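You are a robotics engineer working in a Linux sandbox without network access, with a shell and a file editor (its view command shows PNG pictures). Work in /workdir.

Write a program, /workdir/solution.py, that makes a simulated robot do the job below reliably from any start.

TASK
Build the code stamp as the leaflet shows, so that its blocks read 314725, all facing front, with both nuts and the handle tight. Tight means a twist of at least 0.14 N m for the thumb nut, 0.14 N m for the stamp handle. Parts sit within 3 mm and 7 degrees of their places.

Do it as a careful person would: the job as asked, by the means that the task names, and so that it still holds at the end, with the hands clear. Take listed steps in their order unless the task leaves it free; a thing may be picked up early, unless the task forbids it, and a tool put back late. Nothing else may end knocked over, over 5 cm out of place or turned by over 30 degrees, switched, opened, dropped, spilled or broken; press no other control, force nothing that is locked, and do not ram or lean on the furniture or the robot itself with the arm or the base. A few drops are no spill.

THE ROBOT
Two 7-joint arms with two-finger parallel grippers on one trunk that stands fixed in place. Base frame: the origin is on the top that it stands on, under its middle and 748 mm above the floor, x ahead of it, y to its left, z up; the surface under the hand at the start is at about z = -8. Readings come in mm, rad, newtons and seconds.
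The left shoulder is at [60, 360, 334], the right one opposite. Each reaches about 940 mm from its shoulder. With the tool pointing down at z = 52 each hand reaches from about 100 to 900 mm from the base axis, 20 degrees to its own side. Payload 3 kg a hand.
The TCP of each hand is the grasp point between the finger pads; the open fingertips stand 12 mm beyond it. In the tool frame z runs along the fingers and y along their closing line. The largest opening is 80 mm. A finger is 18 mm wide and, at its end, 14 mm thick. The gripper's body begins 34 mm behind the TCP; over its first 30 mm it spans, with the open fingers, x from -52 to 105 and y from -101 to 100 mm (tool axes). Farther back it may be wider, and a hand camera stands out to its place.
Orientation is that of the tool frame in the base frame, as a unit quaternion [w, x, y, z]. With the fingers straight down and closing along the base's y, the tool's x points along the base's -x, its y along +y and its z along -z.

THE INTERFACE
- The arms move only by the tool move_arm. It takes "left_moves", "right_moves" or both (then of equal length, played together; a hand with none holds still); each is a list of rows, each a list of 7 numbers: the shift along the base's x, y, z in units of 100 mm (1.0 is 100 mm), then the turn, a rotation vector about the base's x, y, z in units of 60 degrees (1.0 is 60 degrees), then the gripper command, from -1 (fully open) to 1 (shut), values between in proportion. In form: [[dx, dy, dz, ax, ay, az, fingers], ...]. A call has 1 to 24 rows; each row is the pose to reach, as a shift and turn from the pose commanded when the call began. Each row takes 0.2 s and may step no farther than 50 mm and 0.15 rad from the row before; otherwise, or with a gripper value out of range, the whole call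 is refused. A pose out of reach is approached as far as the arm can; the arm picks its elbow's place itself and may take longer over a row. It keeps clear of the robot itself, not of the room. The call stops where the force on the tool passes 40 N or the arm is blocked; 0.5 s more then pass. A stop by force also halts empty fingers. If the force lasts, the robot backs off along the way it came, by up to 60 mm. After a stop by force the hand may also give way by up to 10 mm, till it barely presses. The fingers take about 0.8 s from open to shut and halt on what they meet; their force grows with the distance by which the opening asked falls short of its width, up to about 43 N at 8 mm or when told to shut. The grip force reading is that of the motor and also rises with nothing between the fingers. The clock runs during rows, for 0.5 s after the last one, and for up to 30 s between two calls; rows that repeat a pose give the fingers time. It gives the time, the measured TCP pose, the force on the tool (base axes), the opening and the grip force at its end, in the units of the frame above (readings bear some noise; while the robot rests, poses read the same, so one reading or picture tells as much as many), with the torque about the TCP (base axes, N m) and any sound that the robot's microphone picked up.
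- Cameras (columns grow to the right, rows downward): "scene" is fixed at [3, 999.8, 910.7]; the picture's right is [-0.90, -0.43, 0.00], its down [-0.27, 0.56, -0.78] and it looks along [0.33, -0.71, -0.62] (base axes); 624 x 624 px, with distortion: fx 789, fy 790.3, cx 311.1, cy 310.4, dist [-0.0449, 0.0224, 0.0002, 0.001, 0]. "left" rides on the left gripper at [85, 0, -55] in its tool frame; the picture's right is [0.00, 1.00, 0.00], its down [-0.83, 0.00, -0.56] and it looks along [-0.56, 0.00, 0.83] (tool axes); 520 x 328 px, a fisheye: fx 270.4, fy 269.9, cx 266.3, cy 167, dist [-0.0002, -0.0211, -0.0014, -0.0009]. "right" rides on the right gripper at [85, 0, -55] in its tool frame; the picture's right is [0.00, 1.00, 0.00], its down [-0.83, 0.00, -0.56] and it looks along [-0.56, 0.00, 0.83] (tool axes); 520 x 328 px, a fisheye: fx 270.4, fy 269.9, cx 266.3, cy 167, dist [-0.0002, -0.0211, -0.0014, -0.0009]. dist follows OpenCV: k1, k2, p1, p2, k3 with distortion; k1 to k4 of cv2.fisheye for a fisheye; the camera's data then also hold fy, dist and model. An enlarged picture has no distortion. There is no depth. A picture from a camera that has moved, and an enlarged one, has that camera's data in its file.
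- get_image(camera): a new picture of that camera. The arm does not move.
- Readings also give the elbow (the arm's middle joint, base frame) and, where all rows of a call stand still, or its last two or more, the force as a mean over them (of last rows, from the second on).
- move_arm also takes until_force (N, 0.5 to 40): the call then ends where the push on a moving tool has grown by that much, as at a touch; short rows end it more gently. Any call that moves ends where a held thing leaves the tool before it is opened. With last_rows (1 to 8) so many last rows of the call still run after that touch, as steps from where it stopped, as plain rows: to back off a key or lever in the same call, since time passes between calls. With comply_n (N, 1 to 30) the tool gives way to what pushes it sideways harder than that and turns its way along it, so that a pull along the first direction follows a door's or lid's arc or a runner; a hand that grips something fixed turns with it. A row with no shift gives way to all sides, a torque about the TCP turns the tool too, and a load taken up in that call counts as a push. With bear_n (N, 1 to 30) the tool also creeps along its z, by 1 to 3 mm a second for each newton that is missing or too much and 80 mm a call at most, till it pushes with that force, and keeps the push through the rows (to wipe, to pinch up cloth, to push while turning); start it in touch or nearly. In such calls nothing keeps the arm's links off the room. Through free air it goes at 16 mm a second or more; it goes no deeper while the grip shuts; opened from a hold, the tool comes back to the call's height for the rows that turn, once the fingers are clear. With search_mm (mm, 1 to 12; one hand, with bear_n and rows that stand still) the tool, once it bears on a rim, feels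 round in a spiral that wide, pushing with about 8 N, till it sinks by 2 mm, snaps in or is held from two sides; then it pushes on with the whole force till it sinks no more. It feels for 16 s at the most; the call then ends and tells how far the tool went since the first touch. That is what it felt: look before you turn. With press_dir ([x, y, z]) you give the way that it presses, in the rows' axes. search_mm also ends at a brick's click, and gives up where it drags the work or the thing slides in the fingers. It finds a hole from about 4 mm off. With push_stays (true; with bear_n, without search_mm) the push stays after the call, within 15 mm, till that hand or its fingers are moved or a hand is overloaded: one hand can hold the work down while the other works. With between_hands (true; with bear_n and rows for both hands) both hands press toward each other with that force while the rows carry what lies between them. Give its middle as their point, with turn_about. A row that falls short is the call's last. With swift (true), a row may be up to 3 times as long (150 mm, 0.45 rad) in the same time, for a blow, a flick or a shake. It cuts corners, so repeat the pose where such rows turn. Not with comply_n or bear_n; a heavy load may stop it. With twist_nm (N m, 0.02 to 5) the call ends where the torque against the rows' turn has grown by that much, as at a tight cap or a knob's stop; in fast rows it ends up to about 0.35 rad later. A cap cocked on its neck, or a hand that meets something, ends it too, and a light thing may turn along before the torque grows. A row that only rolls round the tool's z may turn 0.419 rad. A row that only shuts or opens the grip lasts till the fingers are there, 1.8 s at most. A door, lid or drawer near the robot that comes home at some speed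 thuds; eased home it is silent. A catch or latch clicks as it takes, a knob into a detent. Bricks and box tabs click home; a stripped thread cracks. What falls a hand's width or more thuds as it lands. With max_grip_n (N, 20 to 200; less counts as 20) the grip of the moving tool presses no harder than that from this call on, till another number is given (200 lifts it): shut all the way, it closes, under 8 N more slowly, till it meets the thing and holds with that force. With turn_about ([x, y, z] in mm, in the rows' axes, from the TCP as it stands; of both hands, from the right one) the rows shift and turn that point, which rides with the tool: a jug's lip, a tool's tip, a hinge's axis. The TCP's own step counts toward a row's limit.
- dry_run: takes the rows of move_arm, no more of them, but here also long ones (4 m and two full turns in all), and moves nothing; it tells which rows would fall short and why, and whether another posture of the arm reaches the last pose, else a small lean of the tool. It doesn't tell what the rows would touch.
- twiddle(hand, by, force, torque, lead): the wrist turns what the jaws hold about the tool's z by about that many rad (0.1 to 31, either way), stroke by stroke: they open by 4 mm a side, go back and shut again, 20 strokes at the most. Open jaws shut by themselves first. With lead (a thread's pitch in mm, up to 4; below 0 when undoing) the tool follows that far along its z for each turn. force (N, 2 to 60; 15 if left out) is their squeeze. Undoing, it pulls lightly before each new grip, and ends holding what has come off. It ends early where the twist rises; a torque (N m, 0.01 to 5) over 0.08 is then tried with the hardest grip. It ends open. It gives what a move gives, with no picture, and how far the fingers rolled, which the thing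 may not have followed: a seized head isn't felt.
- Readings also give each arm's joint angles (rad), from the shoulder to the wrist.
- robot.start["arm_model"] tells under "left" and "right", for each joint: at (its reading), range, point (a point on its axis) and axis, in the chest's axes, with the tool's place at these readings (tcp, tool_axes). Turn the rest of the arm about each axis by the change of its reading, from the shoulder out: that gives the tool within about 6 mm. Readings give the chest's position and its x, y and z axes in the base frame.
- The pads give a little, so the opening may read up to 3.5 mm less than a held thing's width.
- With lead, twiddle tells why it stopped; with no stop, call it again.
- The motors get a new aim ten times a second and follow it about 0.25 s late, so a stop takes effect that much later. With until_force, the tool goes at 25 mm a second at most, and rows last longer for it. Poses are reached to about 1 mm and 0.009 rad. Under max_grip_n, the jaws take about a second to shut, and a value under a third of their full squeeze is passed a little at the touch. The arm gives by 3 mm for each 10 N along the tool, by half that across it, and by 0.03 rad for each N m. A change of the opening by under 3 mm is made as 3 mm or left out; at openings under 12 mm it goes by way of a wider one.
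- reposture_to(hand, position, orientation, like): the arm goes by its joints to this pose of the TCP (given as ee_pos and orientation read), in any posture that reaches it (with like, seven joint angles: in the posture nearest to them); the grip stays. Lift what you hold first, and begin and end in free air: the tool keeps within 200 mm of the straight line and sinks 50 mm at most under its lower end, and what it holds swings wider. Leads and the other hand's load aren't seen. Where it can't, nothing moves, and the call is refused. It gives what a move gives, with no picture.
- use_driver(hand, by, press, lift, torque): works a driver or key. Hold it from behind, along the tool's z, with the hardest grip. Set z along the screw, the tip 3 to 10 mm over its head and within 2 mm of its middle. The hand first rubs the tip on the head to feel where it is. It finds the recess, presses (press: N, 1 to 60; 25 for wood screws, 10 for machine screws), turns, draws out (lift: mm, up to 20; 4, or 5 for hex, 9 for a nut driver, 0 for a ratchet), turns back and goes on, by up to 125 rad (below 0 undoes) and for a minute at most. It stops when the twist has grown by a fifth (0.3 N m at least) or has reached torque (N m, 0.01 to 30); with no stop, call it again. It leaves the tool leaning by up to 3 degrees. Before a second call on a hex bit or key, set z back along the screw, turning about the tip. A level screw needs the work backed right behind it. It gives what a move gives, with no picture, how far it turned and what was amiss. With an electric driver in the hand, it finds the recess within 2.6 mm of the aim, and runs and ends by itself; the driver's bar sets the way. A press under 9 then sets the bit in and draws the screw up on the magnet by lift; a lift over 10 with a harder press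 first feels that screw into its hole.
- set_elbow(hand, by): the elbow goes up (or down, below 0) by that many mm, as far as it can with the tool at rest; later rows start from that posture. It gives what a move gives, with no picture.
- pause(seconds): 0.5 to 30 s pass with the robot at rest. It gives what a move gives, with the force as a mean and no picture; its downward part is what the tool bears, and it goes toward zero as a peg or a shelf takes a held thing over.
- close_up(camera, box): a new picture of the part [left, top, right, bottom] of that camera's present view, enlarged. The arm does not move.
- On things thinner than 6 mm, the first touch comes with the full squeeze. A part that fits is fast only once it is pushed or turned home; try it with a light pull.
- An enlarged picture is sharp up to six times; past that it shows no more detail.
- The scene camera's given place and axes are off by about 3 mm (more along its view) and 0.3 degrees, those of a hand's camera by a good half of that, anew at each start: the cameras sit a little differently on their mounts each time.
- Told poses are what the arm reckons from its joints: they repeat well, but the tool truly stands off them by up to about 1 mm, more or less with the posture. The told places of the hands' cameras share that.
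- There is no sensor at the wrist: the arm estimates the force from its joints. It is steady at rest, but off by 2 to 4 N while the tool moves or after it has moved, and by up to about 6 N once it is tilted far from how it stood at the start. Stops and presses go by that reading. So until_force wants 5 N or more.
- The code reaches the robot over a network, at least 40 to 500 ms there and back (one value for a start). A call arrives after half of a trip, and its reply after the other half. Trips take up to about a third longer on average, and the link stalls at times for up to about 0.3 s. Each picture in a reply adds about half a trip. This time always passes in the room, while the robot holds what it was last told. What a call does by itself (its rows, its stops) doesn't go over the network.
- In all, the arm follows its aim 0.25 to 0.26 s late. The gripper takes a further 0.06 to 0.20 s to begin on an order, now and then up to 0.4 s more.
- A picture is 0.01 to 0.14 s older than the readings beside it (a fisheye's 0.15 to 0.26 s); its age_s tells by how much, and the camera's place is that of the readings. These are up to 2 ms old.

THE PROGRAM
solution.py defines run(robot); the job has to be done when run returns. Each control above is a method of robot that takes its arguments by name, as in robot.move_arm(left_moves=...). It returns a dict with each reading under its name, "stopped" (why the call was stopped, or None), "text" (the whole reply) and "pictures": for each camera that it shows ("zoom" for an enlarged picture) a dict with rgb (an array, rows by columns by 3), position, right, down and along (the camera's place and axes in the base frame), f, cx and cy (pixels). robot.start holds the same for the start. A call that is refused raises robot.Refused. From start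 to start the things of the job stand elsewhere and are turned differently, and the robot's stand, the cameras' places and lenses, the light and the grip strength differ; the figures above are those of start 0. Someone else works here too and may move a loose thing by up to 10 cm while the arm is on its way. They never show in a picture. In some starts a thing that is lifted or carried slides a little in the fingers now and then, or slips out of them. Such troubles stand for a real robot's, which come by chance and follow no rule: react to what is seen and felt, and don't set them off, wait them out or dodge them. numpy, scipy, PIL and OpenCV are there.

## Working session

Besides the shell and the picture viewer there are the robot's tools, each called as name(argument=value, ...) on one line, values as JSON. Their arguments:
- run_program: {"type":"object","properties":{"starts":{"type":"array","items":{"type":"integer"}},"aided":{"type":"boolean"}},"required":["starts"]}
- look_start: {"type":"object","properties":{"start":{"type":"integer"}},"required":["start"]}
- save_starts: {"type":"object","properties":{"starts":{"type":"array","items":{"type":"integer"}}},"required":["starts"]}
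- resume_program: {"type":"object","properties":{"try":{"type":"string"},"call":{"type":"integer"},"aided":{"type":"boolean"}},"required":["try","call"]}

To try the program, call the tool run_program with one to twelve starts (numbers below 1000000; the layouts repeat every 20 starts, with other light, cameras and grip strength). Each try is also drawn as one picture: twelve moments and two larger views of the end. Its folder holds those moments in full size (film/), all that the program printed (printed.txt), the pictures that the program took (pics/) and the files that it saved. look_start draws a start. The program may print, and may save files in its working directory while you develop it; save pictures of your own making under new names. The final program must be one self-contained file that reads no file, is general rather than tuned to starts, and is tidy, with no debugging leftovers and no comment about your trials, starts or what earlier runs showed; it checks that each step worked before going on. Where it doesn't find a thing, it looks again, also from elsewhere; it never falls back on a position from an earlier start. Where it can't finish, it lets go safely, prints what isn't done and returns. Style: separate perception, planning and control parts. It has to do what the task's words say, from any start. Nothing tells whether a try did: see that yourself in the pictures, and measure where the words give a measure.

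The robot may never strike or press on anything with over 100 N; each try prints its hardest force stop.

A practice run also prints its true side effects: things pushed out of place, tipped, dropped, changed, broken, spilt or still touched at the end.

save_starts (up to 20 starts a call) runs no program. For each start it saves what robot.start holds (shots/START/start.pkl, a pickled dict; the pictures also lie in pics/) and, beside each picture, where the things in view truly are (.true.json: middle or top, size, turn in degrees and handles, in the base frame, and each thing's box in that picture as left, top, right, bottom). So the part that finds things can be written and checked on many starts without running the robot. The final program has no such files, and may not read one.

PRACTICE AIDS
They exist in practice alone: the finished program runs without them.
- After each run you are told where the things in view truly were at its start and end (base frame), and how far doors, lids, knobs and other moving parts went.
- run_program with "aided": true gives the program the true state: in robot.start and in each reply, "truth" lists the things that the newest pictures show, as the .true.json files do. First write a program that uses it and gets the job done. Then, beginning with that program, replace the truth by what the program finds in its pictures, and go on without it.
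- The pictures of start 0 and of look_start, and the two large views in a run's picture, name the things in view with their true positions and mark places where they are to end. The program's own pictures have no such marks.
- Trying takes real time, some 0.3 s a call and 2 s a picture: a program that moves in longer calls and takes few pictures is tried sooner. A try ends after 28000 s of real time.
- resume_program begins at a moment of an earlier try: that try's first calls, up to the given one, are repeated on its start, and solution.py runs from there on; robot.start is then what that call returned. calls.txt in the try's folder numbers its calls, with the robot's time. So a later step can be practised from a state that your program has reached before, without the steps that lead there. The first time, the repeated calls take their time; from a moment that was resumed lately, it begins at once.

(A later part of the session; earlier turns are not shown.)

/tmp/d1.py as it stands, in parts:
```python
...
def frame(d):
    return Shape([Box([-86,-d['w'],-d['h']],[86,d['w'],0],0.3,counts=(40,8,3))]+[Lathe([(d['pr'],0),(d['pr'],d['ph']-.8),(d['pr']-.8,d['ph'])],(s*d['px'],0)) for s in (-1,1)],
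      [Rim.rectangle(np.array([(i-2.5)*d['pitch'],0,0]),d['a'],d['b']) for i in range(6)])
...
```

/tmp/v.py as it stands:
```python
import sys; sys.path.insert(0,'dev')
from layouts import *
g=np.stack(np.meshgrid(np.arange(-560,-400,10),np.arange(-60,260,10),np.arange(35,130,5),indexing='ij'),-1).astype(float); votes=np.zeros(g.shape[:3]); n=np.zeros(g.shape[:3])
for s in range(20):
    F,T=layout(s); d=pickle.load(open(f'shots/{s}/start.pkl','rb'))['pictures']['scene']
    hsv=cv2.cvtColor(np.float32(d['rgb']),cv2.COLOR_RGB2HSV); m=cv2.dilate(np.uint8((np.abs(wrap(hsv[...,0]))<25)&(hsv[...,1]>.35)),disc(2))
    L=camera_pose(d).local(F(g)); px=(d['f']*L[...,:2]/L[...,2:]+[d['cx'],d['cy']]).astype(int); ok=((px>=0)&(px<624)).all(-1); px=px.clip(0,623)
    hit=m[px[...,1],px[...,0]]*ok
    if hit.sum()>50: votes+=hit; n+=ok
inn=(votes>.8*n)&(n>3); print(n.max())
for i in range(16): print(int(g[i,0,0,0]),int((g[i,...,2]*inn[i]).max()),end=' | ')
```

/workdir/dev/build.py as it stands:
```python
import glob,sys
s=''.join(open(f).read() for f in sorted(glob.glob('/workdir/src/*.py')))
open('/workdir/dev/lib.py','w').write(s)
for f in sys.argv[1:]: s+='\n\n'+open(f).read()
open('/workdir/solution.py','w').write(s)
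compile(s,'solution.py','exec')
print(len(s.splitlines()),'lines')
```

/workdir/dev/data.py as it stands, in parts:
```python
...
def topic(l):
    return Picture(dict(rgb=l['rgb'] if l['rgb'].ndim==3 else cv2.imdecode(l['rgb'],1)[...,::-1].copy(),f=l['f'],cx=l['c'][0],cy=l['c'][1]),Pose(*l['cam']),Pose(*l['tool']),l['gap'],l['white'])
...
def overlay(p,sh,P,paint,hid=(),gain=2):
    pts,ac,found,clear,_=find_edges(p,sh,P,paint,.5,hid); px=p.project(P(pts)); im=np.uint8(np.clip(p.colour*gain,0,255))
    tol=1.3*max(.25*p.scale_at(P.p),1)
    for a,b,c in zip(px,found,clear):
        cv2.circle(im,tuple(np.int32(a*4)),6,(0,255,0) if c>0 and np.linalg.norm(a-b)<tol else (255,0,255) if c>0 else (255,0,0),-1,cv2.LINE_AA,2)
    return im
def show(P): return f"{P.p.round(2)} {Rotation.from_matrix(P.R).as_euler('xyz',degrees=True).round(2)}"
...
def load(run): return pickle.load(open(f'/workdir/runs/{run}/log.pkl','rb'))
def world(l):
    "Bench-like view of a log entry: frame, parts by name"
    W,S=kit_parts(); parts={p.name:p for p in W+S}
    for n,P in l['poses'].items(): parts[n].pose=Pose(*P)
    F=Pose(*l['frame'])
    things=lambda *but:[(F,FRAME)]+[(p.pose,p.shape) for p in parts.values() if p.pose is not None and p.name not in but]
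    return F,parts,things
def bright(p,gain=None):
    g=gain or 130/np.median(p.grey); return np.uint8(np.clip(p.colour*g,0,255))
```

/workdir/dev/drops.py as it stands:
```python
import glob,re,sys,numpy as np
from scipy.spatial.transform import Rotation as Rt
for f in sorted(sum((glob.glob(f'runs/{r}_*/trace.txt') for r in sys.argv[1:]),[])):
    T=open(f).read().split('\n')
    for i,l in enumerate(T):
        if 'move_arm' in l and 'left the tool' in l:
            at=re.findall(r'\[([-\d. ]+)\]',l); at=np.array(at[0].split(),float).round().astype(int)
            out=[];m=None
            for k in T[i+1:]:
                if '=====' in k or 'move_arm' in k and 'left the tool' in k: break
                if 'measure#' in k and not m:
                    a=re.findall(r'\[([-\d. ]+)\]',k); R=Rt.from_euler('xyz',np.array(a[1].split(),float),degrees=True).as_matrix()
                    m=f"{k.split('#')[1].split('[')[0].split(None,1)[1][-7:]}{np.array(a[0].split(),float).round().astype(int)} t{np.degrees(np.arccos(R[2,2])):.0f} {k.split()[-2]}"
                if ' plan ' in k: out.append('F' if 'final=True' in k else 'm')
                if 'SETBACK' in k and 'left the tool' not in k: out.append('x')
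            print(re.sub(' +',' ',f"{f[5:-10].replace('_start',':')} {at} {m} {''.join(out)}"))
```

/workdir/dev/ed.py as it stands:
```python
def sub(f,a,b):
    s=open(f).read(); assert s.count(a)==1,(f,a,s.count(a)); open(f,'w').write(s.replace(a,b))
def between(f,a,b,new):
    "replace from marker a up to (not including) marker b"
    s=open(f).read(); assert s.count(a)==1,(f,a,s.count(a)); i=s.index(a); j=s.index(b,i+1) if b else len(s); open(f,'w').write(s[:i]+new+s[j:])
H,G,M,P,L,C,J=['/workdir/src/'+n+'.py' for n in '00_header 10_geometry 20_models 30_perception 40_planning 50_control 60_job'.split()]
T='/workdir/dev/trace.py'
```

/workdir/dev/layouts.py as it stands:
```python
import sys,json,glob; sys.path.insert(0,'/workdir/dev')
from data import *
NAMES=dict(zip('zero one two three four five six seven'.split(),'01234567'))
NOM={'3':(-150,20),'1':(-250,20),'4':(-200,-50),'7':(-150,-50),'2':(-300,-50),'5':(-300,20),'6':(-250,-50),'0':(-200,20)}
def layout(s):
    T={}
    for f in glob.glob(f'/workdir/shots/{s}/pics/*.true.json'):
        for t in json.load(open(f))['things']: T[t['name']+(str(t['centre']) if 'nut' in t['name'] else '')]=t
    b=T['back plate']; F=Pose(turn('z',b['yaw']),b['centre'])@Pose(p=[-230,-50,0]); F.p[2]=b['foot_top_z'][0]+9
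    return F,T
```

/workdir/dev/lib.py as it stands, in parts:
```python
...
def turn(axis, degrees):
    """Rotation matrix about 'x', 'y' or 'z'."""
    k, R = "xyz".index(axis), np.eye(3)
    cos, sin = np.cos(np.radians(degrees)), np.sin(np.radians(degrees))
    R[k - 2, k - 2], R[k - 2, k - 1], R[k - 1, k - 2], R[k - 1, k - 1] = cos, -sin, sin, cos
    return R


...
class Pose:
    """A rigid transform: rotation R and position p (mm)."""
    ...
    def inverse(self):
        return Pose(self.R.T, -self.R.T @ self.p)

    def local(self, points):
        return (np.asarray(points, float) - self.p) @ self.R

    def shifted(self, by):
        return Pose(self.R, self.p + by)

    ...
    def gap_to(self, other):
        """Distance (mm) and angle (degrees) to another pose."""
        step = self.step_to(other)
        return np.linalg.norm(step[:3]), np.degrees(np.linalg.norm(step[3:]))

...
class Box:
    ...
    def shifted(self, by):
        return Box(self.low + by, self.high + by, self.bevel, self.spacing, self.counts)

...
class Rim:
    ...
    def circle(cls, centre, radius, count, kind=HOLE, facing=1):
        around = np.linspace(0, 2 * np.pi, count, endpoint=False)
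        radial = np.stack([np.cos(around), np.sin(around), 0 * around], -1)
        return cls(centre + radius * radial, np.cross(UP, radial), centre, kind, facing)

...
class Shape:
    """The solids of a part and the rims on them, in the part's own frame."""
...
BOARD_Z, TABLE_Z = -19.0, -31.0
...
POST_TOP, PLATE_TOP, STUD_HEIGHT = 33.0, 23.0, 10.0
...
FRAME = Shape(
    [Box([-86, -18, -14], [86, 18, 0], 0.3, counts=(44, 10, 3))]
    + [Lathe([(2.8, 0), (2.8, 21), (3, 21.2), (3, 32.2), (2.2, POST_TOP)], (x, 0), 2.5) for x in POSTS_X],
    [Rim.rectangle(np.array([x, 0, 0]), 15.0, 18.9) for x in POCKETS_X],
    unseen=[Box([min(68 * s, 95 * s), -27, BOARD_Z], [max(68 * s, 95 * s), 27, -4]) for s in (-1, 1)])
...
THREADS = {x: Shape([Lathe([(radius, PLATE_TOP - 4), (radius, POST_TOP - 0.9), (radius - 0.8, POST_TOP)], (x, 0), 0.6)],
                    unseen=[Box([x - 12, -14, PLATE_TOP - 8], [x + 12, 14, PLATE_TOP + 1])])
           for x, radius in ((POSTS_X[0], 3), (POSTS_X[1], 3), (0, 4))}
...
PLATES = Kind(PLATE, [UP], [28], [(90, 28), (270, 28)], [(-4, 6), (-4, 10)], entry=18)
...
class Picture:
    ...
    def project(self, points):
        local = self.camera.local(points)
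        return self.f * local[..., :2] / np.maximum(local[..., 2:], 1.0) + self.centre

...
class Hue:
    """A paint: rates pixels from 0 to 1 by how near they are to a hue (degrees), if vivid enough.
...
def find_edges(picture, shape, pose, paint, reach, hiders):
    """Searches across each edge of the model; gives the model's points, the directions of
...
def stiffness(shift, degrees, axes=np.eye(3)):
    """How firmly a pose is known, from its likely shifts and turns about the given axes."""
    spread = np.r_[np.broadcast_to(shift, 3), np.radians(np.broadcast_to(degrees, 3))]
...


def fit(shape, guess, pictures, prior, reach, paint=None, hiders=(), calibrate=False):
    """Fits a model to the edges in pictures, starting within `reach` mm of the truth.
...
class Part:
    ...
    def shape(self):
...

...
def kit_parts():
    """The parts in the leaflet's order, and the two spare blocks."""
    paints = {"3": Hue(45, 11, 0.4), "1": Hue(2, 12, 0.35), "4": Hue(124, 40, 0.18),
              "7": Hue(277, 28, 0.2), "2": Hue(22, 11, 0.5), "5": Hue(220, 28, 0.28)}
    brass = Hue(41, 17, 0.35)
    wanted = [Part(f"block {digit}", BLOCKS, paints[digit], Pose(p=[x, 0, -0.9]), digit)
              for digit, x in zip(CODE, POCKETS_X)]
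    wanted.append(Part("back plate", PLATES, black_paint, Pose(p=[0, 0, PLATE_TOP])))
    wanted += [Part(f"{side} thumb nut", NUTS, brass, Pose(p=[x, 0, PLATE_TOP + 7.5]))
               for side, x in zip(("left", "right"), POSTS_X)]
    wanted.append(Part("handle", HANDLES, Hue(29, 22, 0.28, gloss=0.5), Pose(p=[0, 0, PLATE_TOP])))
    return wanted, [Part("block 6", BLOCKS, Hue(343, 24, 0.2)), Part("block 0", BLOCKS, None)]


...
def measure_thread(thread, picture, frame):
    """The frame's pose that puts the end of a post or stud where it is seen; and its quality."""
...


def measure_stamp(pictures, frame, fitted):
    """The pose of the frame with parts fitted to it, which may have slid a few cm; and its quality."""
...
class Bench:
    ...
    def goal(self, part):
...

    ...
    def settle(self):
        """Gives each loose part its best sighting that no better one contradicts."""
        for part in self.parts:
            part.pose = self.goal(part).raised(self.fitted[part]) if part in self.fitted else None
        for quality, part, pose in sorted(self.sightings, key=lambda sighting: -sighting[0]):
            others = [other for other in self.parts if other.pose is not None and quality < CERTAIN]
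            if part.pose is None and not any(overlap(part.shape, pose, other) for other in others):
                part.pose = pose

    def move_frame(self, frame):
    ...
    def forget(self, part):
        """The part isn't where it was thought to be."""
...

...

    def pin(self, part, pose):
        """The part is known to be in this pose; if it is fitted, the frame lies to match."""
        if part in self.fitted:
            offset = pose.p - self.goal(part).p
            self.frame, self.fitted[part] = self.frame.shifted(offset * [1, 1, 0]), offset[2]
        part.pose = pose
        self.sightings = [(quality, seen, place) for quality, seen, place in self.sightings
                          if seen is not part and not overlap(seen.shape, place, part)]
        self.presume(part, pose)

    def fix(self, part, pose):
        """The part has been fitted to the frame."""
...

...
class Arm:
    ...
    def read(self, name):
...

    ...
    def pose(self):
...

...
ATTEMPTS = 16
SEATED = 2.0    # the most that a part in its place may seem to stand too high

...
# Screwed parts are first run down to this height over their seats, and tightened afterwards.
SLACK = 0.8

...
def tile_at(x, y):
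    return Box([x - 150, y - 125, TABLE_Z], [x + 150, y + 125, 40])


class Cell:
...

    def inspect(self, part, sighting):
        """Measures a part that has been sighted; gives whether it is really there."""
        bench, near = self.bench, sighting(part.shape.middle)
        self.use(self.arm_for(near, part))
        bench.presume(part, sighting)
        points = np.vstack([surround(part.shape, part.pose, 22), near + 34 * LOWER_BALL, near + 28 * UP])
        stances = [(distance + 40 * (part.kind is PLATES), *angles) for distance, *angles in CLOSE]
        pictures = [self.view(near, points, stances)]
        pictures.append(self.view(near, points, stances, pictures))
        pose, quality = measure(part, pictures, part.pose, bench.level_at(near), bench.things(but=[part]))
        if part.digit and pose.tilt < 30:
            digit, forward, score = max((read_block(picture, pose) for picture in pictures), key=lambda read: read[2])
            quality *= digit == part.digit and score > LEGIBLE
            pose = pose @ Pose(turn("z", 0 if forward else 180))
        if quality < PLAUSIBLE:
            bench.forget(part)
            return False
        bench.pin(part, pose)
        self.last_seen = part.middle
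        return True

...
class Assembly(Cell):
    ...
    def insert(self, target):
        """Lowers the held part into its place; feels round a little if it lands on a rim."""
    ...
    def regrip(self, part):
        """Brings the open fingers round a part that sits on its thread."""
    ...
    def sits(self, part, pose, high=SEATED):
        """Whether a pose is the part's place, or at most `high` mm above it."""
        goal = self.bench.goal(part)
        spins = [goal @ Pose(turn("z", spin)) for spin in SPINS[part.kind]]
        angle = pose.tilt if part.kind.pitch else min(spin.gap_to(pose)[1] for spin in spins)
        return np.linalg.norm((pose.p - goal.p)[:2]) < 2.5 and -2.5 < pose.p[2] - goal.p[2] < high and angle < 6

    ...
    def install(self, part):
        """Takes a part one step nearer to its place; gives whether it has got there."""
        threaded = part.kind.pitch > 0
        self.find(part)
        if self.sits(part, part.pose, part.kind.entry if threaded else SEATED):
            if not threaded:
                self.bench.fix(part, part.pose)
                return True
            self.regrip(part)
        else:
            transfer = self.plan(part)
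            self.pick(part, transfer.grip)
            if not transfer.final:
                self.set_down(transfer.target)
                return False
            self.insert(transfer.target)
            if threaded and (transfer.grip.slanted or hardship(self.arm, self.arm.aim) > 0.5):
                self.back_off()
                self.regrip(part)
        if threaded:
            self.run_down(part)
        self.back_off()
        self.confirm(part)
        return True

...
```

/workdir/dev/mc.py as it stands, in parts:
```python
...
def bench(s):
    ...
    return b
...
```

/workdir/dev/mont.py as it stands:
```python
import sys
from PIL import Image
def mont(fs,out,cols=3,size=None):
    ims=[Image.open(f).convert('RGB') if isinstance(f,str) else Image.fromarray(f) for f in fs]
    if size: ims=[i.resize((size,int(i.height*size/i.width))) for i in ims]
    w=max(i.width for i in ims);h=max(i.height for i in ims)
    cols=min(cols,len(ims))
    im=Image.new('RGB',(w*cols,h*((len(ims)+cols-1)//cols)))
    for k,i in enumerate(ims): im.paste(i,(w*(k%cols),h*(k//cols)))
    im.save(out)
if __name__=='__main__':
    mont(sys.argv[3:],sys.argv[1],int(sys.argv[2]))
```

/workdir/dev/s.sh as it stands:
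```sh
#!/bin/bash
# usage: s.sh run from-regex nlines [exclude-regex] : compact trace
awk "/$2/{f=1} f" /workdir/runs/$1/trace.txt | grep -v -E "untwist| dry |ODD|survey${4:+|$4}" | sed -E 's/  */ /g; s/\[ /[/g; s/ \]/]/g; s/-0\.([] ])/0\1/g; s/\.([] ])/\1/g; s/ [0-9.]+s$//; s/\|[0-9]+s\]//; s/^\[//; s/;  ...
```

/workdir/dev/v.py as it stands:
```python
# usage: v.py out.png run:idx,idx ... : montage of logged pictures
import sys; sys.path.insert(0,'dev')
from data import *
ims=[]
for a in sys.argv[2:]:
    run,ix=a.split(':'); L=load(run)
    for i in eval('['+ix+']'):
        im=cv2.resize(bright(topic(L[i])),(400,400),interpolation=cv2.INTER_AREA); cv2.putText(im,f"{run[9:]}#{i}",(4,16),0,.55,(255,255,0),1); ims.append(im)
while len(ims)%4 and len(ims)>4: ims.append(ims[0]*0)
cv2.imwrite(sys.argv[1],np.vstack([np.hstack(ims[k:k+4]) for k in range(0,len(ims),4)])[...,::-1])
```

```bash
cd /workdir && python3 dev/v.py /tmp/a.png 049_start153:110,126,132,143,151,152 049_start153:135,130; dev/s.sh 049_start159 '===== 7' 34 'plan'
```

```text
509 ===== 7 install back plate
529 measure#85 back plate [229.4 49.1 -2.1][0 -0.2 179.8] q0.82
536 remeasure#86 [229.7 48.7 -2][-0.2 -0.1 179.8] d[-0.4 -0.2 0.1] q0.90
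541 DROP back plate [108 14 18] 0
543 SETBACK dev drop
562 measure#89 back plate [121.1 49.3 -0.4][0 -0.2 162.4] q0.83
569 remeasure#90 [121.1 49.1 -0.3][0.1 -0.2 162.4] d[-0.2 0 0.1] q0.84
576 measure_seat #91 [0.1 0 0][0 0 0]
580 measure_held#92 d[0.1 -0.7 -0.3][-0.1 0 0.1] q0.66 gap27.0
582 feel short 12.8 [0.5 -0.1 12.8] F[-0.5 0.2 1.6] gap27.0 gf29.2
585 measure_held#93 d[0.1 0.1 -0.1][0 0 0] q0.65 gap27.0
587 feel short 12.7 [0.6 0.1 12.7] F[-0.1 0.4 0.6] gap27.0 gf29.2
590 measure_held#94 d[-0.3 0.1 0][0 0 0] q0.78 gap27.0
592 feel short 19.2 [-0.4 -0.4 19.2] F[-0.1 0 1.6] gap27.0 gf29.4
595 measure_held#95 d[0.3 0.1 0.3][0 -0.2 0] q0.72 gap27.0
597 feel short 12.8 [0.8 -0.4 12.7] F[0 -0.3 1.8] gap27.0 gf29.2
600 measure_held#96 d[0.5 0.1 0][0 0 0] q0.68 gap27.0
602 feel short 12.9 [-0.2 -0.1 12.9] F[-1 0.7 2.4] gap27.0 gf28.0
605 measure_held#97 d[-0.7 -0.1 0][0 0.2 0] q0.73 gap27.0
607 feel short 13.1 [0 -0.7 13.1] F[-0.6 -0.2 2.7] gap27.0 gf29.1
608 SETBACK it doesn't go into its place
615 measure_held#98 d[-0.1 -0.2 -0.2][-0.1 -0.1 0] q0.76 gap27.0
617 feel short 12.1 [1 0.1 12] F[0.5 0.5 1.5] gap27.0 gf28.7
633 measure_stamp#100 [-0.1 -0.3 0][0 0 0] q0.87
646 measure#103 back plate [-30.5 75.7 0.1][0 -0.2 173.1] q0.83
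653 remeasure#104 [-30.4 75.8 -0.1][0.1 -0.2 173.1] d[0 0 -0.1] q0.80
660 measure_seat #105 [0 -0.1 0][0 0 0.1]
664 measure_held#106 d[0.2 -0.2 -0.2][0 -0.2 -0.1] q0.73 gap27.4
666 feel short 12.9 [0 -0.3 12.9] F[-0.5 0 2.3] gap27.4 gf28.9
669 measure_held#107 d[0.1 0.2 0.1][0 0 0] q0.67 gap27.4
671 feel short 12.9 [0.2 -0.2 12.9] F[0 1.2 1.9] gap27.4 gf28.5
674 measure_held#108 d[-0.5 -0.1 -0.2][0 0 0] q0.71 gap27.4
676 feel short 12.5 [0.4 0.1 12.5] F[1.2 0.3 1.9] gap27.4 gf28.7
679 measure_held#109 d[-0.1 0 -0.3][0 0 0] q0.71 gap27.4
```

View /tmp/a.png

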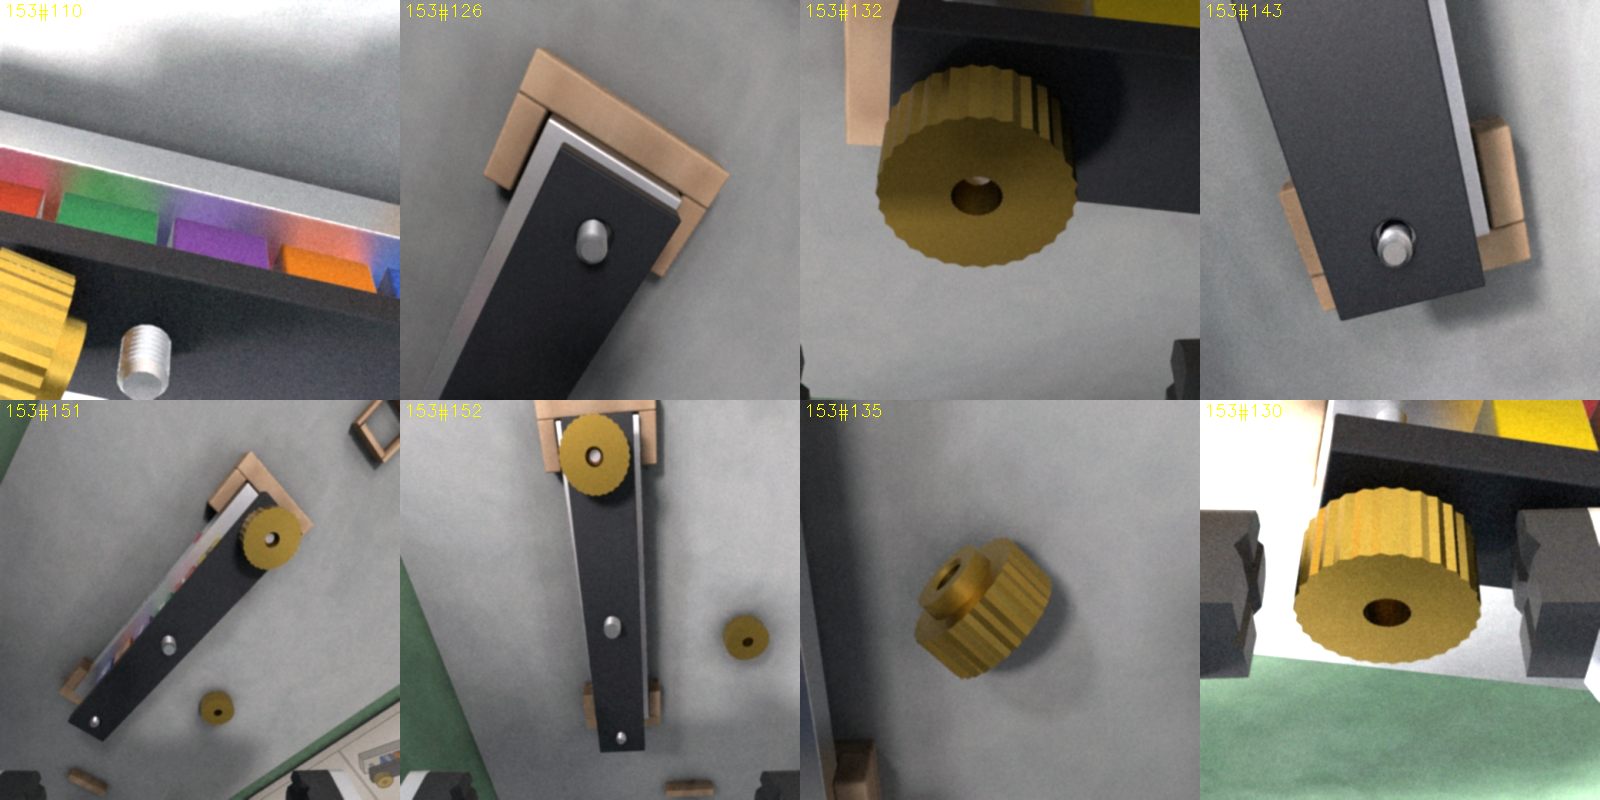

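```bash
cd /workdir && python3 dev/build.py >/dev/null; python3 - <<'E'
import sys; sys.path.insert(0,'dev')
from data import *
L=load('049_start153'); F0=Pose(*L[126]['frame'])
ims=[]
for i in (152,166):
    F,parts,things=world(L[i]); pics=[topic(L[i-1]),topic(L[i])]
    fitted=[parts[n] for n in L[i]['fitted']]
    for name,sol,rims in (('all',FRAME.drawn[:3]+[s.shifted(F.local(p.pose.p)) for p in fitted for s in p.shape.solids[:1+(p.kind is PLATES)]],[]),):
        st=Shape(sol,rims)
        R=max((fit(st,F0@Pose(turn('x',a)@turn('y',b),[0,0,-b*1.4+abs(a)*.3]),pics,stiffness(5,4),4)[:2] for a in (0,) for b in (0,-3,3)),key=lambda r:r[1])
        print(i,name,show(F0.inverse()@R[0]),round(R[1],2))
    if i==152: ims=[overlay(p,st,F0,None,(),130/np.median(p.grey)) for p in pics]
for i in (143,157):
    F,parts,things=world(L[i]); p=topic(L[i]); r=measure_thread(THREADS[74.0],p,F); im=overlay(p,THREADS[74.0],r[0],None,(),130/np.median(p.grey))
    c=p.project(F0([74,0,33])); cv2.circle(im,tuple(c.astype(int)),4,(255,255,0),-1); c=c.astype(int); ims.append(cv2.resize(im[c[1]-90:c[1]+90,c[0]-90:c[0]+90],(260,260)))
cv2.imwrite('/tmp/a.png',np.hstack(ims[:2]+[np.vstack(ims[2:])])[...,::-1])
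E
dev/s.sh 049_start153 'measure_stamp#166' 50 'plan|measure_held|remeasure'
```

```text
152 all [-1.11  0.7   0.45] [ 0.51  0.18 -0.22] 0.67
166 all [0.48 0.72 3.62] [ 0.42 -2.18 -0.12] 0.68
1028 measure_stamp#166 [2.9 -3.1 0][0 0 0] q0.64
1041 measure#169 right thumb nut [26.5 79 -11.1][-0.1 0 24] q0.92
1055 measure_thread#171 q0.89
1055 measure_seat #171 [0.6 -1.7 0][0 0 0]
1061 feel short 9.8 [0.2 -0.2 9.8] F[0.6 1.6 3.7] gap24.7 gf44.0
1064 measure_on_axis#173 [73.6 0 39.4][-0.3 -0.9 30.1] q0.93
1065 twiddle 15.1 None ['fingers rolled: 15.08', 'strokes: 6'] [73.8 -0.4 43][179.9 -0.2 50] 38.8
1067 measure_on_axis#174 [73 -0.6 39.6][-0.5 -1.9 30.1] q0.90
1068 twiddle 15.1 None ['fingers rolled: 15.08', 'strokes: 6'] [73.1 -0.6 43.1][179.9 0.1 85] 38.8
1070 measure_on_axis#175 [72.8 -0.5 39.3][-0.8 -2.6 30.1] q0.92
1071 twiddle 15.1 None ['fingers rolled: 15.08', 'strokes: 7'] [73.3 -0.8 39.1][-179.7 -0.2 121.1] 38.8
1073 measure_on_axis#176 [73.4 -0.8 36.1][-0.3 -2 30.2] q0.94
1074 twiddle 15.1 None ['fingers rolled: 15.027', 'strokes: 7'] [73.8 -0.5 37.8][179.7 0 -17.8] 39.5
1076 measure_on_axis#177 [73.8 -0.6 34.1][-0.4 -1.3 30.1] q0.94
1077 twiddle 15.1 None ['fingers rolled: 12.584', 'strokes: 6'] [72.8 -0.8 38.5][179.8 -0.2 -20.8] 40.3
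1079 measure_on_axis#178 [73.6 -0.5 33.8][-0.6 -0.9 30.1] q0.97
1080 twiddle 15.1 None ['fingers rolled: 15.08', 'strokes: 6'] [72 -1.5 37.4][179.9 0 15.2] 39.9
1082 measure_on_axis#179 [73.9 -1 32.9][-0.5 -0.9 30.1] q0.97
1083 twiddle 10.2 None ['fingers rolled: 10.193', 'strokes: 6'] [72.9 -0.4 38.4][-179.7 0.2 153.1] 38.8
1085 measure_on_axis#180 [73.3 -0.8 32.3][-0.1 -0.7 30.1] q0.97
1086 twiddle 6.5 STOP ['fingers rolled: 4.922', 'strokes: 7'] [73.3 -0.3 38.5][179.8 0.1 101.3] 38.8
1086 SETBACK it doesn't follow its thread
1104 measure#183 right thumb nut [73.7 0.4 32.4][0 -0.1 -80.3] q0.65
1113 measure_on_axis#185 [73.5 -0.2 32.6][0.2 -0.1 0] q0.96
1114 twiddle 8.4 STOP ['fingers rolled: 7.191', 'strokes: 7'] [73.5 -0.8 39.3][179.9 -0.4 95] 39.9
1116 measure_on_axis#186 [73.1 -0.3 32.6][0.5 -0.3 0] q0.95
1116 SETBACK it doesn't run down its thread: STOP
1134 measure#189 right thumb nut [73.1 0.7 31.2][-0.1 0 6.3] q0.86
1143 measure_on_axis#191 [73.7 -0.6 32.5][0.1 0 0] q0.97
1144 twiddle 7.5 STOP ['fingers rolled: 6.842', 'strokes: 5'] [74.2 -0.5 38.7][179.4 -0.5 131.5] 39.5
1146 measure_on_axis#192 [73.9 -0.5 32.3][0.4 0 0] q0.94
1149 ===== 10 tighten right thumb nut
1157 twiddle 12.6 STOP ['fingers rolled: 9.111', 'strokes: 7'] [72.9 -0.7 38.7][-180 0.3 11.5] 39.5
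1161 move_arm 0 stopped in row 3 (left hand): the torque grew by the amount asked
1162 move_arm 0 stopped in row 17 (left hand): the torque grew by the amount asked; the commanded pos [72.6 0 38.3][-179.9 -0
1165 STATIC <0.60>
1168 measure_on_axis#195 [73.5 -0.7 32.3][0.1 0 0] q0.95
1169 ===== 11 tighten left thumb nut
1188 twiddle 12.6 STOP ['fingers rolled: 8.081', 'strokes: 7'] [-73.1 0.3 35.3][179.8 -0.3 90.3] 40.3
1191 move_arm 0 stopped in row 3 (right hand): the torque grew by the amount asked; the commanded pos [-74.2 -0.2 37][-180 -0
1192 move_arm 0 stopped in row 3 (right hand): the torque grew by the amount asked; the commanded pos [-74.3 0 37][179.9 -0.2
1195 STATIC <0.49>
1198 measure_on_axis#198 [-73.5 -0.1 30.3][0 -0.2 0] q0.96
1199 ===== 12 tighten right thumb nut
1212 move_arm 0 stopped in row 3 (right hand): the torque grew by the amount asked; the commanded pos [74 0.4 37.3][179.9 0.3
1213 move_arm 0 stopped in row 3 (right hand): the torque grew by the amount asked; the commanded pos [73.8 0.4 37.3][179.9 0
1216 STATIC <0.40>
1219 measure_on_axis#201 [74.1 0.1 31.2][0 -0.2 0] q0.97
1220 ===== 13 tighten left thumb nut
1229 move_arm 0 stopped in row 2 (right hand): the torque grew by the amount asked; the commanded pos [-74.2 0 36.8][179.9 0.
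```

View /tmp/a.png

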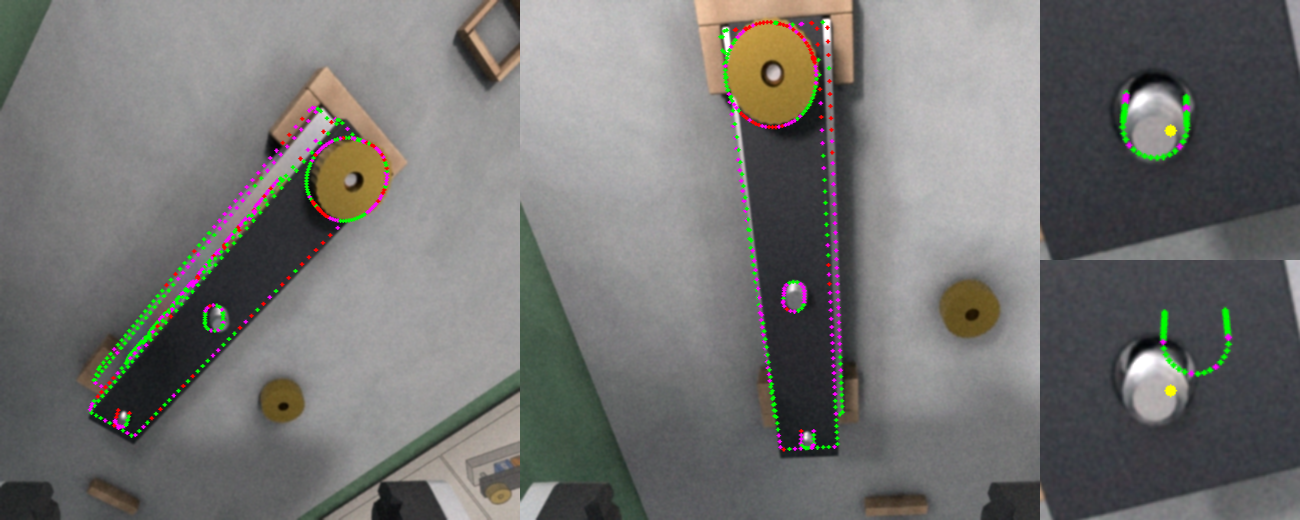

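```bash
cd /workdir && cat > dev/thr.py <<'E'
import sys,glob,os; os.environ['OPENBLAS_NUM_THREADS']='1'; sys.path.insert(0,'dev')
from data import *
from multiprocessing import Pool
cv2.setNumThreads(1)
def one(run):
    try: L=load(run)
    except Exception: return []
    out=[]
    for i,l in enumerate(L):
        if l['tag']!='measure_seat' or not ('nut' in l['part'] or 'handle' in l['part']): continue
        F,parts,_=world(l); th=THREADS[parts[l['part']].place.p[0]]; p=topic(l)
        fits=[fit(th,F.shifted([x,y,0]),[p],stiffness((4,4,.01),.001),2)[:2] for x,y in product((0,-3,3),repeat=2)]
        R=[(P,q,find_edges(p,th,P,None,.3,())[3].mean()) for P,q in fits]
        a=max(R,key=lambda r:r[1]-.02*F.gap_to(r[0])[0]); b=max(R,key=lambda r:r[1]*r[2]-.02*F.gap_to(r[0])[0])
        o=[r for r in R if r[0].gap_to(b[0])[0]>1]
        out.append((run,i,a[0].gap_to(b[0])[0],F.gap_to(b[0])[0],b[1],b[2],max([r[1] for r in o] or [0]),max([r[1]*r[2] for r in o] or [0])))
    return out
runs=[f.split('/')[1] for r in sys.argv[1:] for f in sorted(glob.glob(f'runs/{r}_*/log.pkl'))]
R=sum(Pool(2).map(one,runs,1),[]); A=np.array([r[2:] for r in R]); print(len(A))
print('q,clear,rival q,rival q*c'); print(np.percentile(A[:,2:],[0,5,50,95,100],axis=0).round(2))
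print('margin old',np.percentile(A[:,2]-A[:,4],[0,2,10,50]).round(2),'new',np.percentile(A[:,2]*A[:,3]-A[:,5],[0,2,10,50]).round(2))
for r in R:
    if r[2]>.4 or r[3]>2.2 or r[4]*r[5]-r[7]<.15: print(r[0],r[1],np.round(r[2:],2))
E
timeout 570 python3 dev/thr.py 040 046 048 049; cat > dev/nz.py <<'E'
import glob,re,sys,numpy as np
rows=[]
for f in sorted(sum((glob.glob(f'runs/{r}_*/trace.txt') for r in sys.argv[1:]),[])):
    S={}
    for sec in open(f).read().split('===== ')[1:]:
        z=[float(re.search(r'\d \[(.*?)\]',l).group(1).split()[2]) for l in sec.split('\n') if 'measure_on_axis' in l]
        sh=[float(l.split('short')[1].split()[0]) for l in sec.split('\n') if 'feel short' in l]
        S[int(sec.split()[0])]=z,sh
    if 15 in S and S[15][0]: rows.append([S[7][1][-1],S[8][0][0],S[8][0][-1],S[13][0][-1],S[9][0][0],S[9][0][-1],S[12][0][-1],S[14][0][0],S[14][0][-1],S[15][0][-1]])
A=np.array(rows); print(len(A),'plate feel | left first,last,tight | right first,last,tight | handle'); np.set_printoptions(suppress=True,linewidth=150)
print(np.percentile(A,[0,10,50,90,100],axis=0).round(1))
for a,b in ((1,3),(4,6),(7,9),(2,3),(5,6),(8,9)): print(a,b,np.percentile(A[:,a]-A[:,b],[0,10,50,90,100]).round(1))
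E
python3 dev/nz.py 046 048 049
```

```text
120
q,clear,rival q,rival q*c
[[0.58 0.2  0.45 0.07]
 [0.85 0.44 0.52 0.1 ]
 [1.   0.5  0.74 0.19]
 [1.   0.5  0.92 0.32]
 [1.   0.68 0.98 0.43]]
margin old [-0.15 -0.12  0.04  0.22] new [-0.05 -0.02  0.14  0.29]
040_start89 66 [0.   0.44 1.   0.5  0.96 0.38]
046_start1006 115 [0.   3.44 0.9  0.24 0.83 0.18]
046_start1006 127 [2.15 1.59 0.67 0.2  0.78 0.13]
046_start1006 145 [3.99 1.02 0.75 0.23 0.87 0.2 ]
046_start1006 157 [4.22 0.87 0.78 0.25 0.92 0.24]
046_start1006 198 [4.04 0.61 0.58 0.22 0.73 0.18]
046_start1006 210 [4.71 1.01 0.75 0.23 0.86 0.18]
046_start1015 68 [0.   0.17 0.96 0.48 0.7  0.35]
046_start1019 84 [0.   1.29 1.   0.5  0.87 0.36]
048_start140 66 [0.   0.23 0.93 0.49 0.72 0.32]
048_start140 77 [0.   0.92 0.93 0.49 0.83 0.31]
048_start141 66 [0.   0.29 0.91 0.46 0.74 0.27]
048_start142 77 [0.   1.43 1.   0.5  0.87 0.37]
048_start143 104 [0.   1.08 0.96 0.5  0.94 0.43]
049_start153 157 [5.85 2.01 0.87 0.5  0.91 0.22]
049_start153 171 [6.79 1.84 0.89 0.5  0.98 0.28]Traceback (most recent call last):
  File "/workdir/dev/nz.py", line 9, in <module>
    if 15 in S and S[15][0]: rows.append([S[7][1][-1],S[8][0][0],S[8][0][-1],S[13][0][-1],S[9][0][0],S[9][0][-1],S[12][0][-1],S[14][0][0],S[14][0][-1],S[15][0][-1]])
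                                          ~~~~~~~^^^^
IndexError: list index out of range
```

```bash
cd /workdir && PYTHONPATH=dev python3 - <<'E'
from ed import *
between(P,'def measure_thread(','def measure_stamp','''def clearest_fit(shape, frame, offsets, pictures, prior, reach):
    """The fit, begun at offsets from the frame, that has the clearest edges, as grain makes faint ones anywhere."""
    rated = []
    for x, y in product(offsets, repeat=2):
        pose, support, _ = fit(shape, frame @ Pose(p=[x, y, 0]), pictures, prior, reach)
        clear = np.concatenate([[0], *(find_edges(picture, shape, pose, None, 0.3, ())[3] for picture in pictures)])
        rated.append((pose, support * np.minimum(2 * clear, 1).mean()))
    return max(rated, key=lambda result: result[1] - 0.06 * frame.gap_to(result[0])[0] / max(offsets))


def measure_thread(thread, picture, frame):
    """The frame's pose that puts the end of a post or stud where it is seen; and its quality."""
    return clearest_fit(thread, frame, (0, -3, 3), [picture], stiffness((4, 4, 0.01), 0.001), 2)


''')
between(P,'    guesses = [frame @ Pose(p=[x, y, 0]) for x, y in product((0, -8','def measure_held','''    return clearest_fit(stamp, frame, (0, -8, 8, -16, 16), pictures, stiffness((8, 8, 0.05), (0.02, 0.02, 4)), 5)


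''')
E
python3 dev/build.py; sed -i 's/S\[7\]\[1\]\[-1\],/(S[7][1] or [2])[-1],/; s/if 15 in S and S\[15\]\[0\]/if 15 in S and all(S[k][0] for k in (8,9,12,13,14,15))/' dev/nz.py; python3 dev/nz.py 046 048 049
cat > dev/st.py <<'E'
import sys,time,glob,os; os.environ['OPENBLAS_NUM_THREADS']='1'; sys.path.insert(0,'dev')
from data import *
from multiprocessing import Pool
cv2.setNumThreads(1)
def one(a):
    run,i=a; L=load(run); F,parts,things=world(L[i]); fitted=[parts[n] for n in L[i]['fitted']]
    G=F@Pose(turn('z',1.5),[4,4,0])
    for p in fitted: p.pose=G@F.inverse()@p.pose
    r=measure_stamp([topic(L[i-1]),topic(L[i])],G,fitted)
    return f"{run[9:]} {i} {show(F.inverse()@r[0])} q{r[1]:.2f}"
def thr(run):
    out=[]
    for i,l in enumerate(load(run)):
        if l['tag']=='measure_seat' and ('nut' in l['part'] or 'handle' in l['part']):
            F,parts,_=world(l); P,q=measure_thread(THREADS[parts[l['part']].place.p[0]],topic(l),F); out.append((round(float(q),2),run[9:],i,round(float(F.gap_to(P)[0]),1)))
    return out
A=[('046_start'+s,i) for s,i in (('1003',95),('1006',99),('1054',128),('1041',34))]
with Pool(2) as p:
    for r in p.imap(one,A): print(r)
    R=sum(p.map(thr,[f.split('/')[1] for r in ('040','042','046','048','049') for f in sorted(glob.glob(f'runs/{r}_*/log.pkl'))],1),[]); print(len(R),sorted(R)[:16]); print(sorted(R,key=lambda r:-r[3])[:6])
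E
timeout 570 python3 dev/st.py
```

```text
2236 lines
23 plate feel | left first,last,tight | right first,last,tight | handle
[[ 1.5 36.7 30.6 30.5 36.6 31.1 30.  27.5 23.6 23.5]
 [ 1.7 37.  30.9 30.6 36.9 31.2 30.3 27.5 23.7 23.8]
 [ 2.  37.2 31.1 30.8 37.1 31.3 30.6 27.8 24.  24.1]
 [ 2.2 37.4 31.5 31.  37.4 31.5 30.9 28.1 24.2 24.3]
 [ 2.2 37.7 31.6 31.1 37.5 31.5 31.  28.2 24.3 24.4]]
1 3 [5.8 6.2 6.4 6.6 7.1]
4 6 [6.2 6.3 6.5 6.7 7. ]
7 9 [3.4 3.5 3.7 4.  4.1]
2 3 [-0.3  0.1  0.4  0.6  0.8]
5 6 [0.2 0.4 0.7 1.  1.5]
8 9 [-0.4 -0.4 -0.2  0.2  0.5]
1003 95 [-0.18 -0.14 -0.09] [ 0.01 -0.   -0.27] q0.60
1006 99 [ 0.07 -0.34 -0.15] [ 0.    0.02 -0.36] q0.61
1054 128 [-0.07 -0.68 -0.13] [-0.    0.01 -0.49] q0.65
1041 34 [-0.31  0.08 -0.04] [-0.    0.   -0.01] q0.82
144 [(0.26, '1006', 127, 1.6), (0.34, '1006', 145, 1.0), (0.34, '1006', 210, 1.0), (0.35, '1006', 198, 4.5), (0.43, '1006', 115, 3.4), (0.47, '1006', 157, 3.7), (0.79, '153', 143, 1.8), (0.8, '138', 95, 0.8), (0.82, '141', 66, 0.3), (0.84, '1020', 68, 0.8), (0.84, '1054', 133, 0.5), (0.85, '1006', 69, 0.4), (0.85, '143', 68, 0.3), (0.85, '153', 157, 2.0), (0.85, '154', 155, 0.8), (0.85, '155', 88, 0.6)]
[(0.35, '1006', 198, 4.5), (0.47, '1006', 157, 3.7), (0.43, '1006', 115, 3.4), (0.98, '128', 87, 2.0), (0.85, '153', 157, 2.0), (0.98, '153', 214, 1.9)]
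```

```bash
cd /workdir && dev/s.sh 049_start153 '===== 14' 30 'measure_held' | tail -22; grep -h calibrate runs/049_start153/trace.txt runs/048_start14[0-2]/trace.txt | cut -c1-130; grep -m2 "feel" runs/049_start153/trace.txt;  grep -e "feel" runs/049_start153/trace.txt | sed -n 3,12p | awk '{printf "%s ",$4}'
```

```text
1294 plan left j[0.7 0.6] final=True cost0.8 w36+0 pick-142.0,[0 -15 0] place-113.0,[0 -15 0] target[0 0 23][0 0 -30]
1299 remeasure#212 [295.6 -39.9 -16][0.3 0.5 -59.3] d[1.2 0.6 1.1] q0.81
1303 remeasure#213 [295.8 -40.2 -16][0.3 0.5 -59.4] d[-0.3 -0.2 0] q0.78
1310 measure_thread#214 q1.00
1310 measure_seat #214 [-1.2 -1.4 0][0 0 0]
1316 feel short 7.0 [0.2 0.2 7] F[-0.5 0.8 -0.2] gap34.2 gf44.4
1328 remeasure#216 [0.7 1.9 28.4][0.6 -0.1 0] d[1.9 -1.1 0.3] q0.85
1332 remeasure#217 [0.8 2 28.2][0.6 -0.1 0.4] d[0.1 0 -0.2] q0.86
1335 measure_on_axis#218 [1.1 1.2 28.8][0.5 -0.1 0] q0.76
1336 twiddle 15.1 None ['fingers rolled: 15.08', 'strokes: 7'] [0.7 1.1 81][-179.7 0.1 -174] 53.6
1338 measure_on_axis#219 [0.4 1.1 25.8][0.4 -0.4 0] q0.68
1339 twiddle 10.0 STOP ['fingers rolled: 3.683', 'strokes: 4'] [1.7 1.3 80.3][-179.6 0.3 -165.9] 54.0
1341 measure_on_axis#220 [0.6 0.9 25.1][0.5 -0.3 0.1] q0.63
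1341 SETBACK it doesn't run down its thread: STOP
1366 measure#223 handle [-80.1 16.3 -13.3][14.2 -0.1 -56.8] q0.00
1379 measure#226 handle [-15.6 -14.3 0.9][89.1 -0.1 -124.3] q0.09
1387 measure#228 handle [89.6 -13.5 -9.3][0.1 0 -158.3] q0.10
1460 SETBACK the left arm was stopped: fell short
1479 measure#240 handle [16.6 -16.1 28][24.4 -0.1 -68] q0.35
1494 measure#242 handle [-76.4 37.3 -3.7][68 0 -11.2] q0.16
1507 measure#245 handle [25.3 -8.4 -2.5][85 0.1 80.8] q0.29
1515 measure#247 handle [-84.4 0.5 -13.8][-0.1 0 11.6] q0.08
[32|45s]  calibrate left [305.3  63.5  23.1][  0.4   0.  -97.5] mount[-0.16  0.47 -3.91] 1.4s
[71|101s]  calibrate right [305.4  63.3  21.3][  0.1   0.  -97.4] mount[ 0.95  1.12 -1.64] 1.4s
[32|54s]  calibrate left [324.5  71.8  23.5][   0.     0.  -101.6] mount[ 2.18  0.04 -3.53] 1.4s
[71|120s]  calibrate right [324.7  71.7  23.9][   0.    -0.  -101.6] mount[ 2.97  0.77 -3.62] 1.4s
[32|47s]  calibrate left [341.4  -6.6  30.7][  0.1   0.  -99.5] mount[ 0.68 -0.5   0.53] 1.4s
[72|108s]  calibrate right [340.5  -6.7  30.8][  0.1   0.  -99.5] mount[-0.84  0.63 -0.15] 1.4s
[32|51s]  calibrate left [305.3 -69.5  22. ][  0.2   0.1 -92.4] mount[-1.44 -2.32  0.87] 1.4s
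[72|117s]  calibrate right [304.9 -70.3  21.3][  0.1   0.  -92.3] mount[1.31 1.42 1.6 ] 1.4s
[30|42s]  feel short 11.7 [-0.6  0.5 11.7] F[0.6 0.3 1. ] gap0.0 gf34.0 0.0s
[69|98s]  feel short 6.8 [0.4 0.4 6.7] F[ 0.1 -3.2  3.3] gap0.0 gf34.0 0.0s
2.5 1.9 2.3 1.6 2.7 0.2 1.8 2.2 3.2 2.4 
```

```bash
cd /workdir && PYTHONPATH=dev python3 - <<'E'
from ed import *
sub(J,"SLACK = 0.8","SLACK = 1.1")
sub(J,"SEATED = 2.0 ","SEATED = 2.5 ")
sub(J,"[x + 150, y + 125, 40])","[x + 150, y + 125, 75])")
sub(P,"Hue(29, 22, 0.28, gloss=0.5), Pose(p=[0, 0, PLATE_TOP])))","Hue(29, 22, 0.28, gloss=0.5), Pose(p=[0, 0, PLATE_TOP + 0.5])))")
sub(J,'''    def inspect(self, part, sighting):
        """Measures a part that has been sighted; gives whether it is really there."""''','''    def inspect(self, part, sighting, again=True):
        """Measures a part that has been sighted, again if it shows off centre; gives whether it is there."""''')
sub(J,'''            bench.forget(part)
            return False
        bench.pin(part, pose)''','''            bench.forget(part)
            return again and quality > 0.28 and pose.gap_to(sighting)[0] > 15 and self.inspect(part, pose, False)
        bench.pin(part, pose)''')
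sub(J,'''        return np.linalg.norm((pose.p - goal.p)[:2]) < 2.5 and -2.5 < pose.p[2] - goal.p[2] < high and angle < 6''','''        offset = pose.p - goal.p
        return np.linalg.norm(offset[:2]) < (6 if part.kind.pitch else 2.5) and -2.5 < offset[2] < high and angle < 6''')
sub(J,'''        if self.sits(part, part.pose, part.kind.entry if threaded else SEATED):
            if not threaded:
                self.bench.fix(part, part.pose)
                return True
            self.regrip(part)''','''        if self.sits(part, part.pose, part.kind.entry - 1 if threaded else SEATED):
            if not threaded:
                self.bench.fix(part, part.pose)
                return True
            self.bench.align(part, part.pose)
            self.regrip(part)''')
between(P,'''    def pin(self, part, pose):''','''        part.pose = pose
        self.sightings = [''','''    def align(self, part, pose):
        """Slides the frame under a part that is seen in its place."""
        self.frame = self.frame.shifted((pose.p - self.goal(part).p) * [1, 1, 0])

    def pin(self, part, pose):
        """The part is known to be in this pose."""
        if part in self.fitted:
            self.align(part, pose)
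            self.fix(part, pose)
''')
E
python3 dev/build.py; python3 dev/drops.py 049 2>/dev/null| cut -c5-; grep -h "ENDS" -A8 runs/049_*/trace.txt | grep -e ENDS -e feel -e SETB | sed 's/  */ /g' | cut -c1-90; grep "measure#" runs/049_start152/trace.txt | tail -1
```

```text
2242 lines
147 [82 76 44] lock 1 [ 64 79 -10] t90 q0.75 mF
147 [-26 95 81] lock 4 [-78 48 -10] t90 q0.71 mmF
147 [91 78 71] mb nut [85 69 -6] t90 q0.90 mF
147 [125 1 76] mb nut [122 10 -11] t0 q0.90 F
152 [-12 54 93] lock 7 [30 55 -9] t93 q0.67 mmF
153 [-92 46 93] lock 3 [-110 39 -2] t0 q0.75 F
153 [-198 -50 85] lock 4 [-200 -66 -3] t104 q0.69 m
153 [-192 -67 80] lock 4 [-208 -82 -10] t91 q0.73 mmF
153 [-21 52 93] lock 4 [-109 129 -7] t91 q0.73 mmF
153 [199 -34 76] mb nut [217 -42 -10] t0 q0.94 F
153 [282 -36 119] handle [296 -41 -17] t0 q0.69 FxxFxxmx
153 [54 74 62] None 
154 [51 45 92] lock 5 [41 47 -3] t0 q0.91 mxmxmF
154 [199 -35 77] mb nut [160 -38 -11] t0 q0.88 F
155 [-104 -18 93] lock 7 [-143 -44 5] t0 q0.73 F
156 [-132 -10 94] lock 4 [-176 -51 -6] t79 q0.71 mF
156 [-14 47 92] lock 4 [ 3 71 -10] t96 q0.65 mxmxmmF
156 [-28 73 117] handle [-30 75 -18] t0 q0.91 F
157 [-142 -48 92] lock 7 [-151 -51 -3] t0 q0.81 F
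[159|267s] ENDS block 1
[176|300s] feel short 2.3 [-0.3 0.5 2.2] F[ 0.1 -0.5 2.4] gap31.2 gf30.0 0.0s
[876|1745s] ENDS handle
[897|1782s] feel short 1.9 [0.4 0.5 1.8] F[ 0.5 -0.9 0.9] gap70.8 gf28.5 0.0s
[158|267s] ENDS block 1
[175|299s] feel short 1.8 [ 0. -0.2 1.8] F[-0.5 -0.6 2.7] gap31.3 gf36.2 0.0s
[710|1448s] ENDS handle
[727|1479s] feel short 2.6 [ 0.1 -0.2 2.6] F[-2.6 1.6 2.8] gap71.2 gf35.7 0.0s
[950|1339s]   measure#133 block 2 [-53.5 196.2 -12.4][-179.5   44.    90.5] q0.83 0.8s
```

```bash
cd /workdir && python3 - <<'E'
import sys; sys.path.insert(0,'dev')
from data import *
L=load('049_start152'); ims=[]
for i in (131,132,133):
    p=topic(L[i]); F=Pose(*L[i]['frame']); im=bright(p)
    for v,z,c in ((180,BOARD_Z,(0,255,0)),(195,TABLE_Z,(255,0,0)),(225,TABLE_Z,(0,0,255))):
        for x in range(-120,20,10): cv2.circle(im,tuple(p.project(F([x,v,z])).astype(int)),2,c,-1)
    ims.append(cv2.resize(im,(400,400),interpolation=cv2.INTER_AREA))
cv2.imwrite('/tmp/a.png',np.hstack(ims)[...,::-1])
E
python3 - <<'E'
import json,glob,numpy as np
for s in range(20):
    T={}
    for f in glob.glob(f'/workdir/shots/{s}/**/*.true.json',recursive=True):
        d=json.load(open(f)); d=d['things'] if isinstance(d,dict) and 'things' in d else d
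        for t in d: T[t['name']]=t
    l=T['leaflet']; b=T['back plate']; a=np.radians(b['yaw']); R=np.array([[np.cos(a),np.sin(a)],[-np.sin(a),np.cos(a)]])
    print((R@(np.array(l['centre'][:2])-b['centre'][:2])+[230,50]).round().astype(int),round(l['yaw']-b['yaw']),end=' ')
print(l)
E
```

```text
[  2 302] 0 [  3 302] 0 [  2 301] 0 [  0 295] 0 [  9 300] 0 [-43 298] 0 [ 19 295] 1 [  1 301] 0 [  1 301] 0 [  2 301] 0 [  2 302] 0 [  1 300] 0 [-24 294] 1 [ -3 298] 0 [ -1 299] 0 [ -1 299] 0 [ -2 297] 0 [  0 300] 0 [ 24 294] 1 [  1 300] 0 {'name': 'leaflet', 'centre': [619.0, -120.0, 128.0], 'size': [420.0, 193.0, 265.0], 'yaw': -98.0, 'tilt': 0, 'foot_top_z': [-5.0, 261.0], 'box': [-23, 49, 231, 314]}
```

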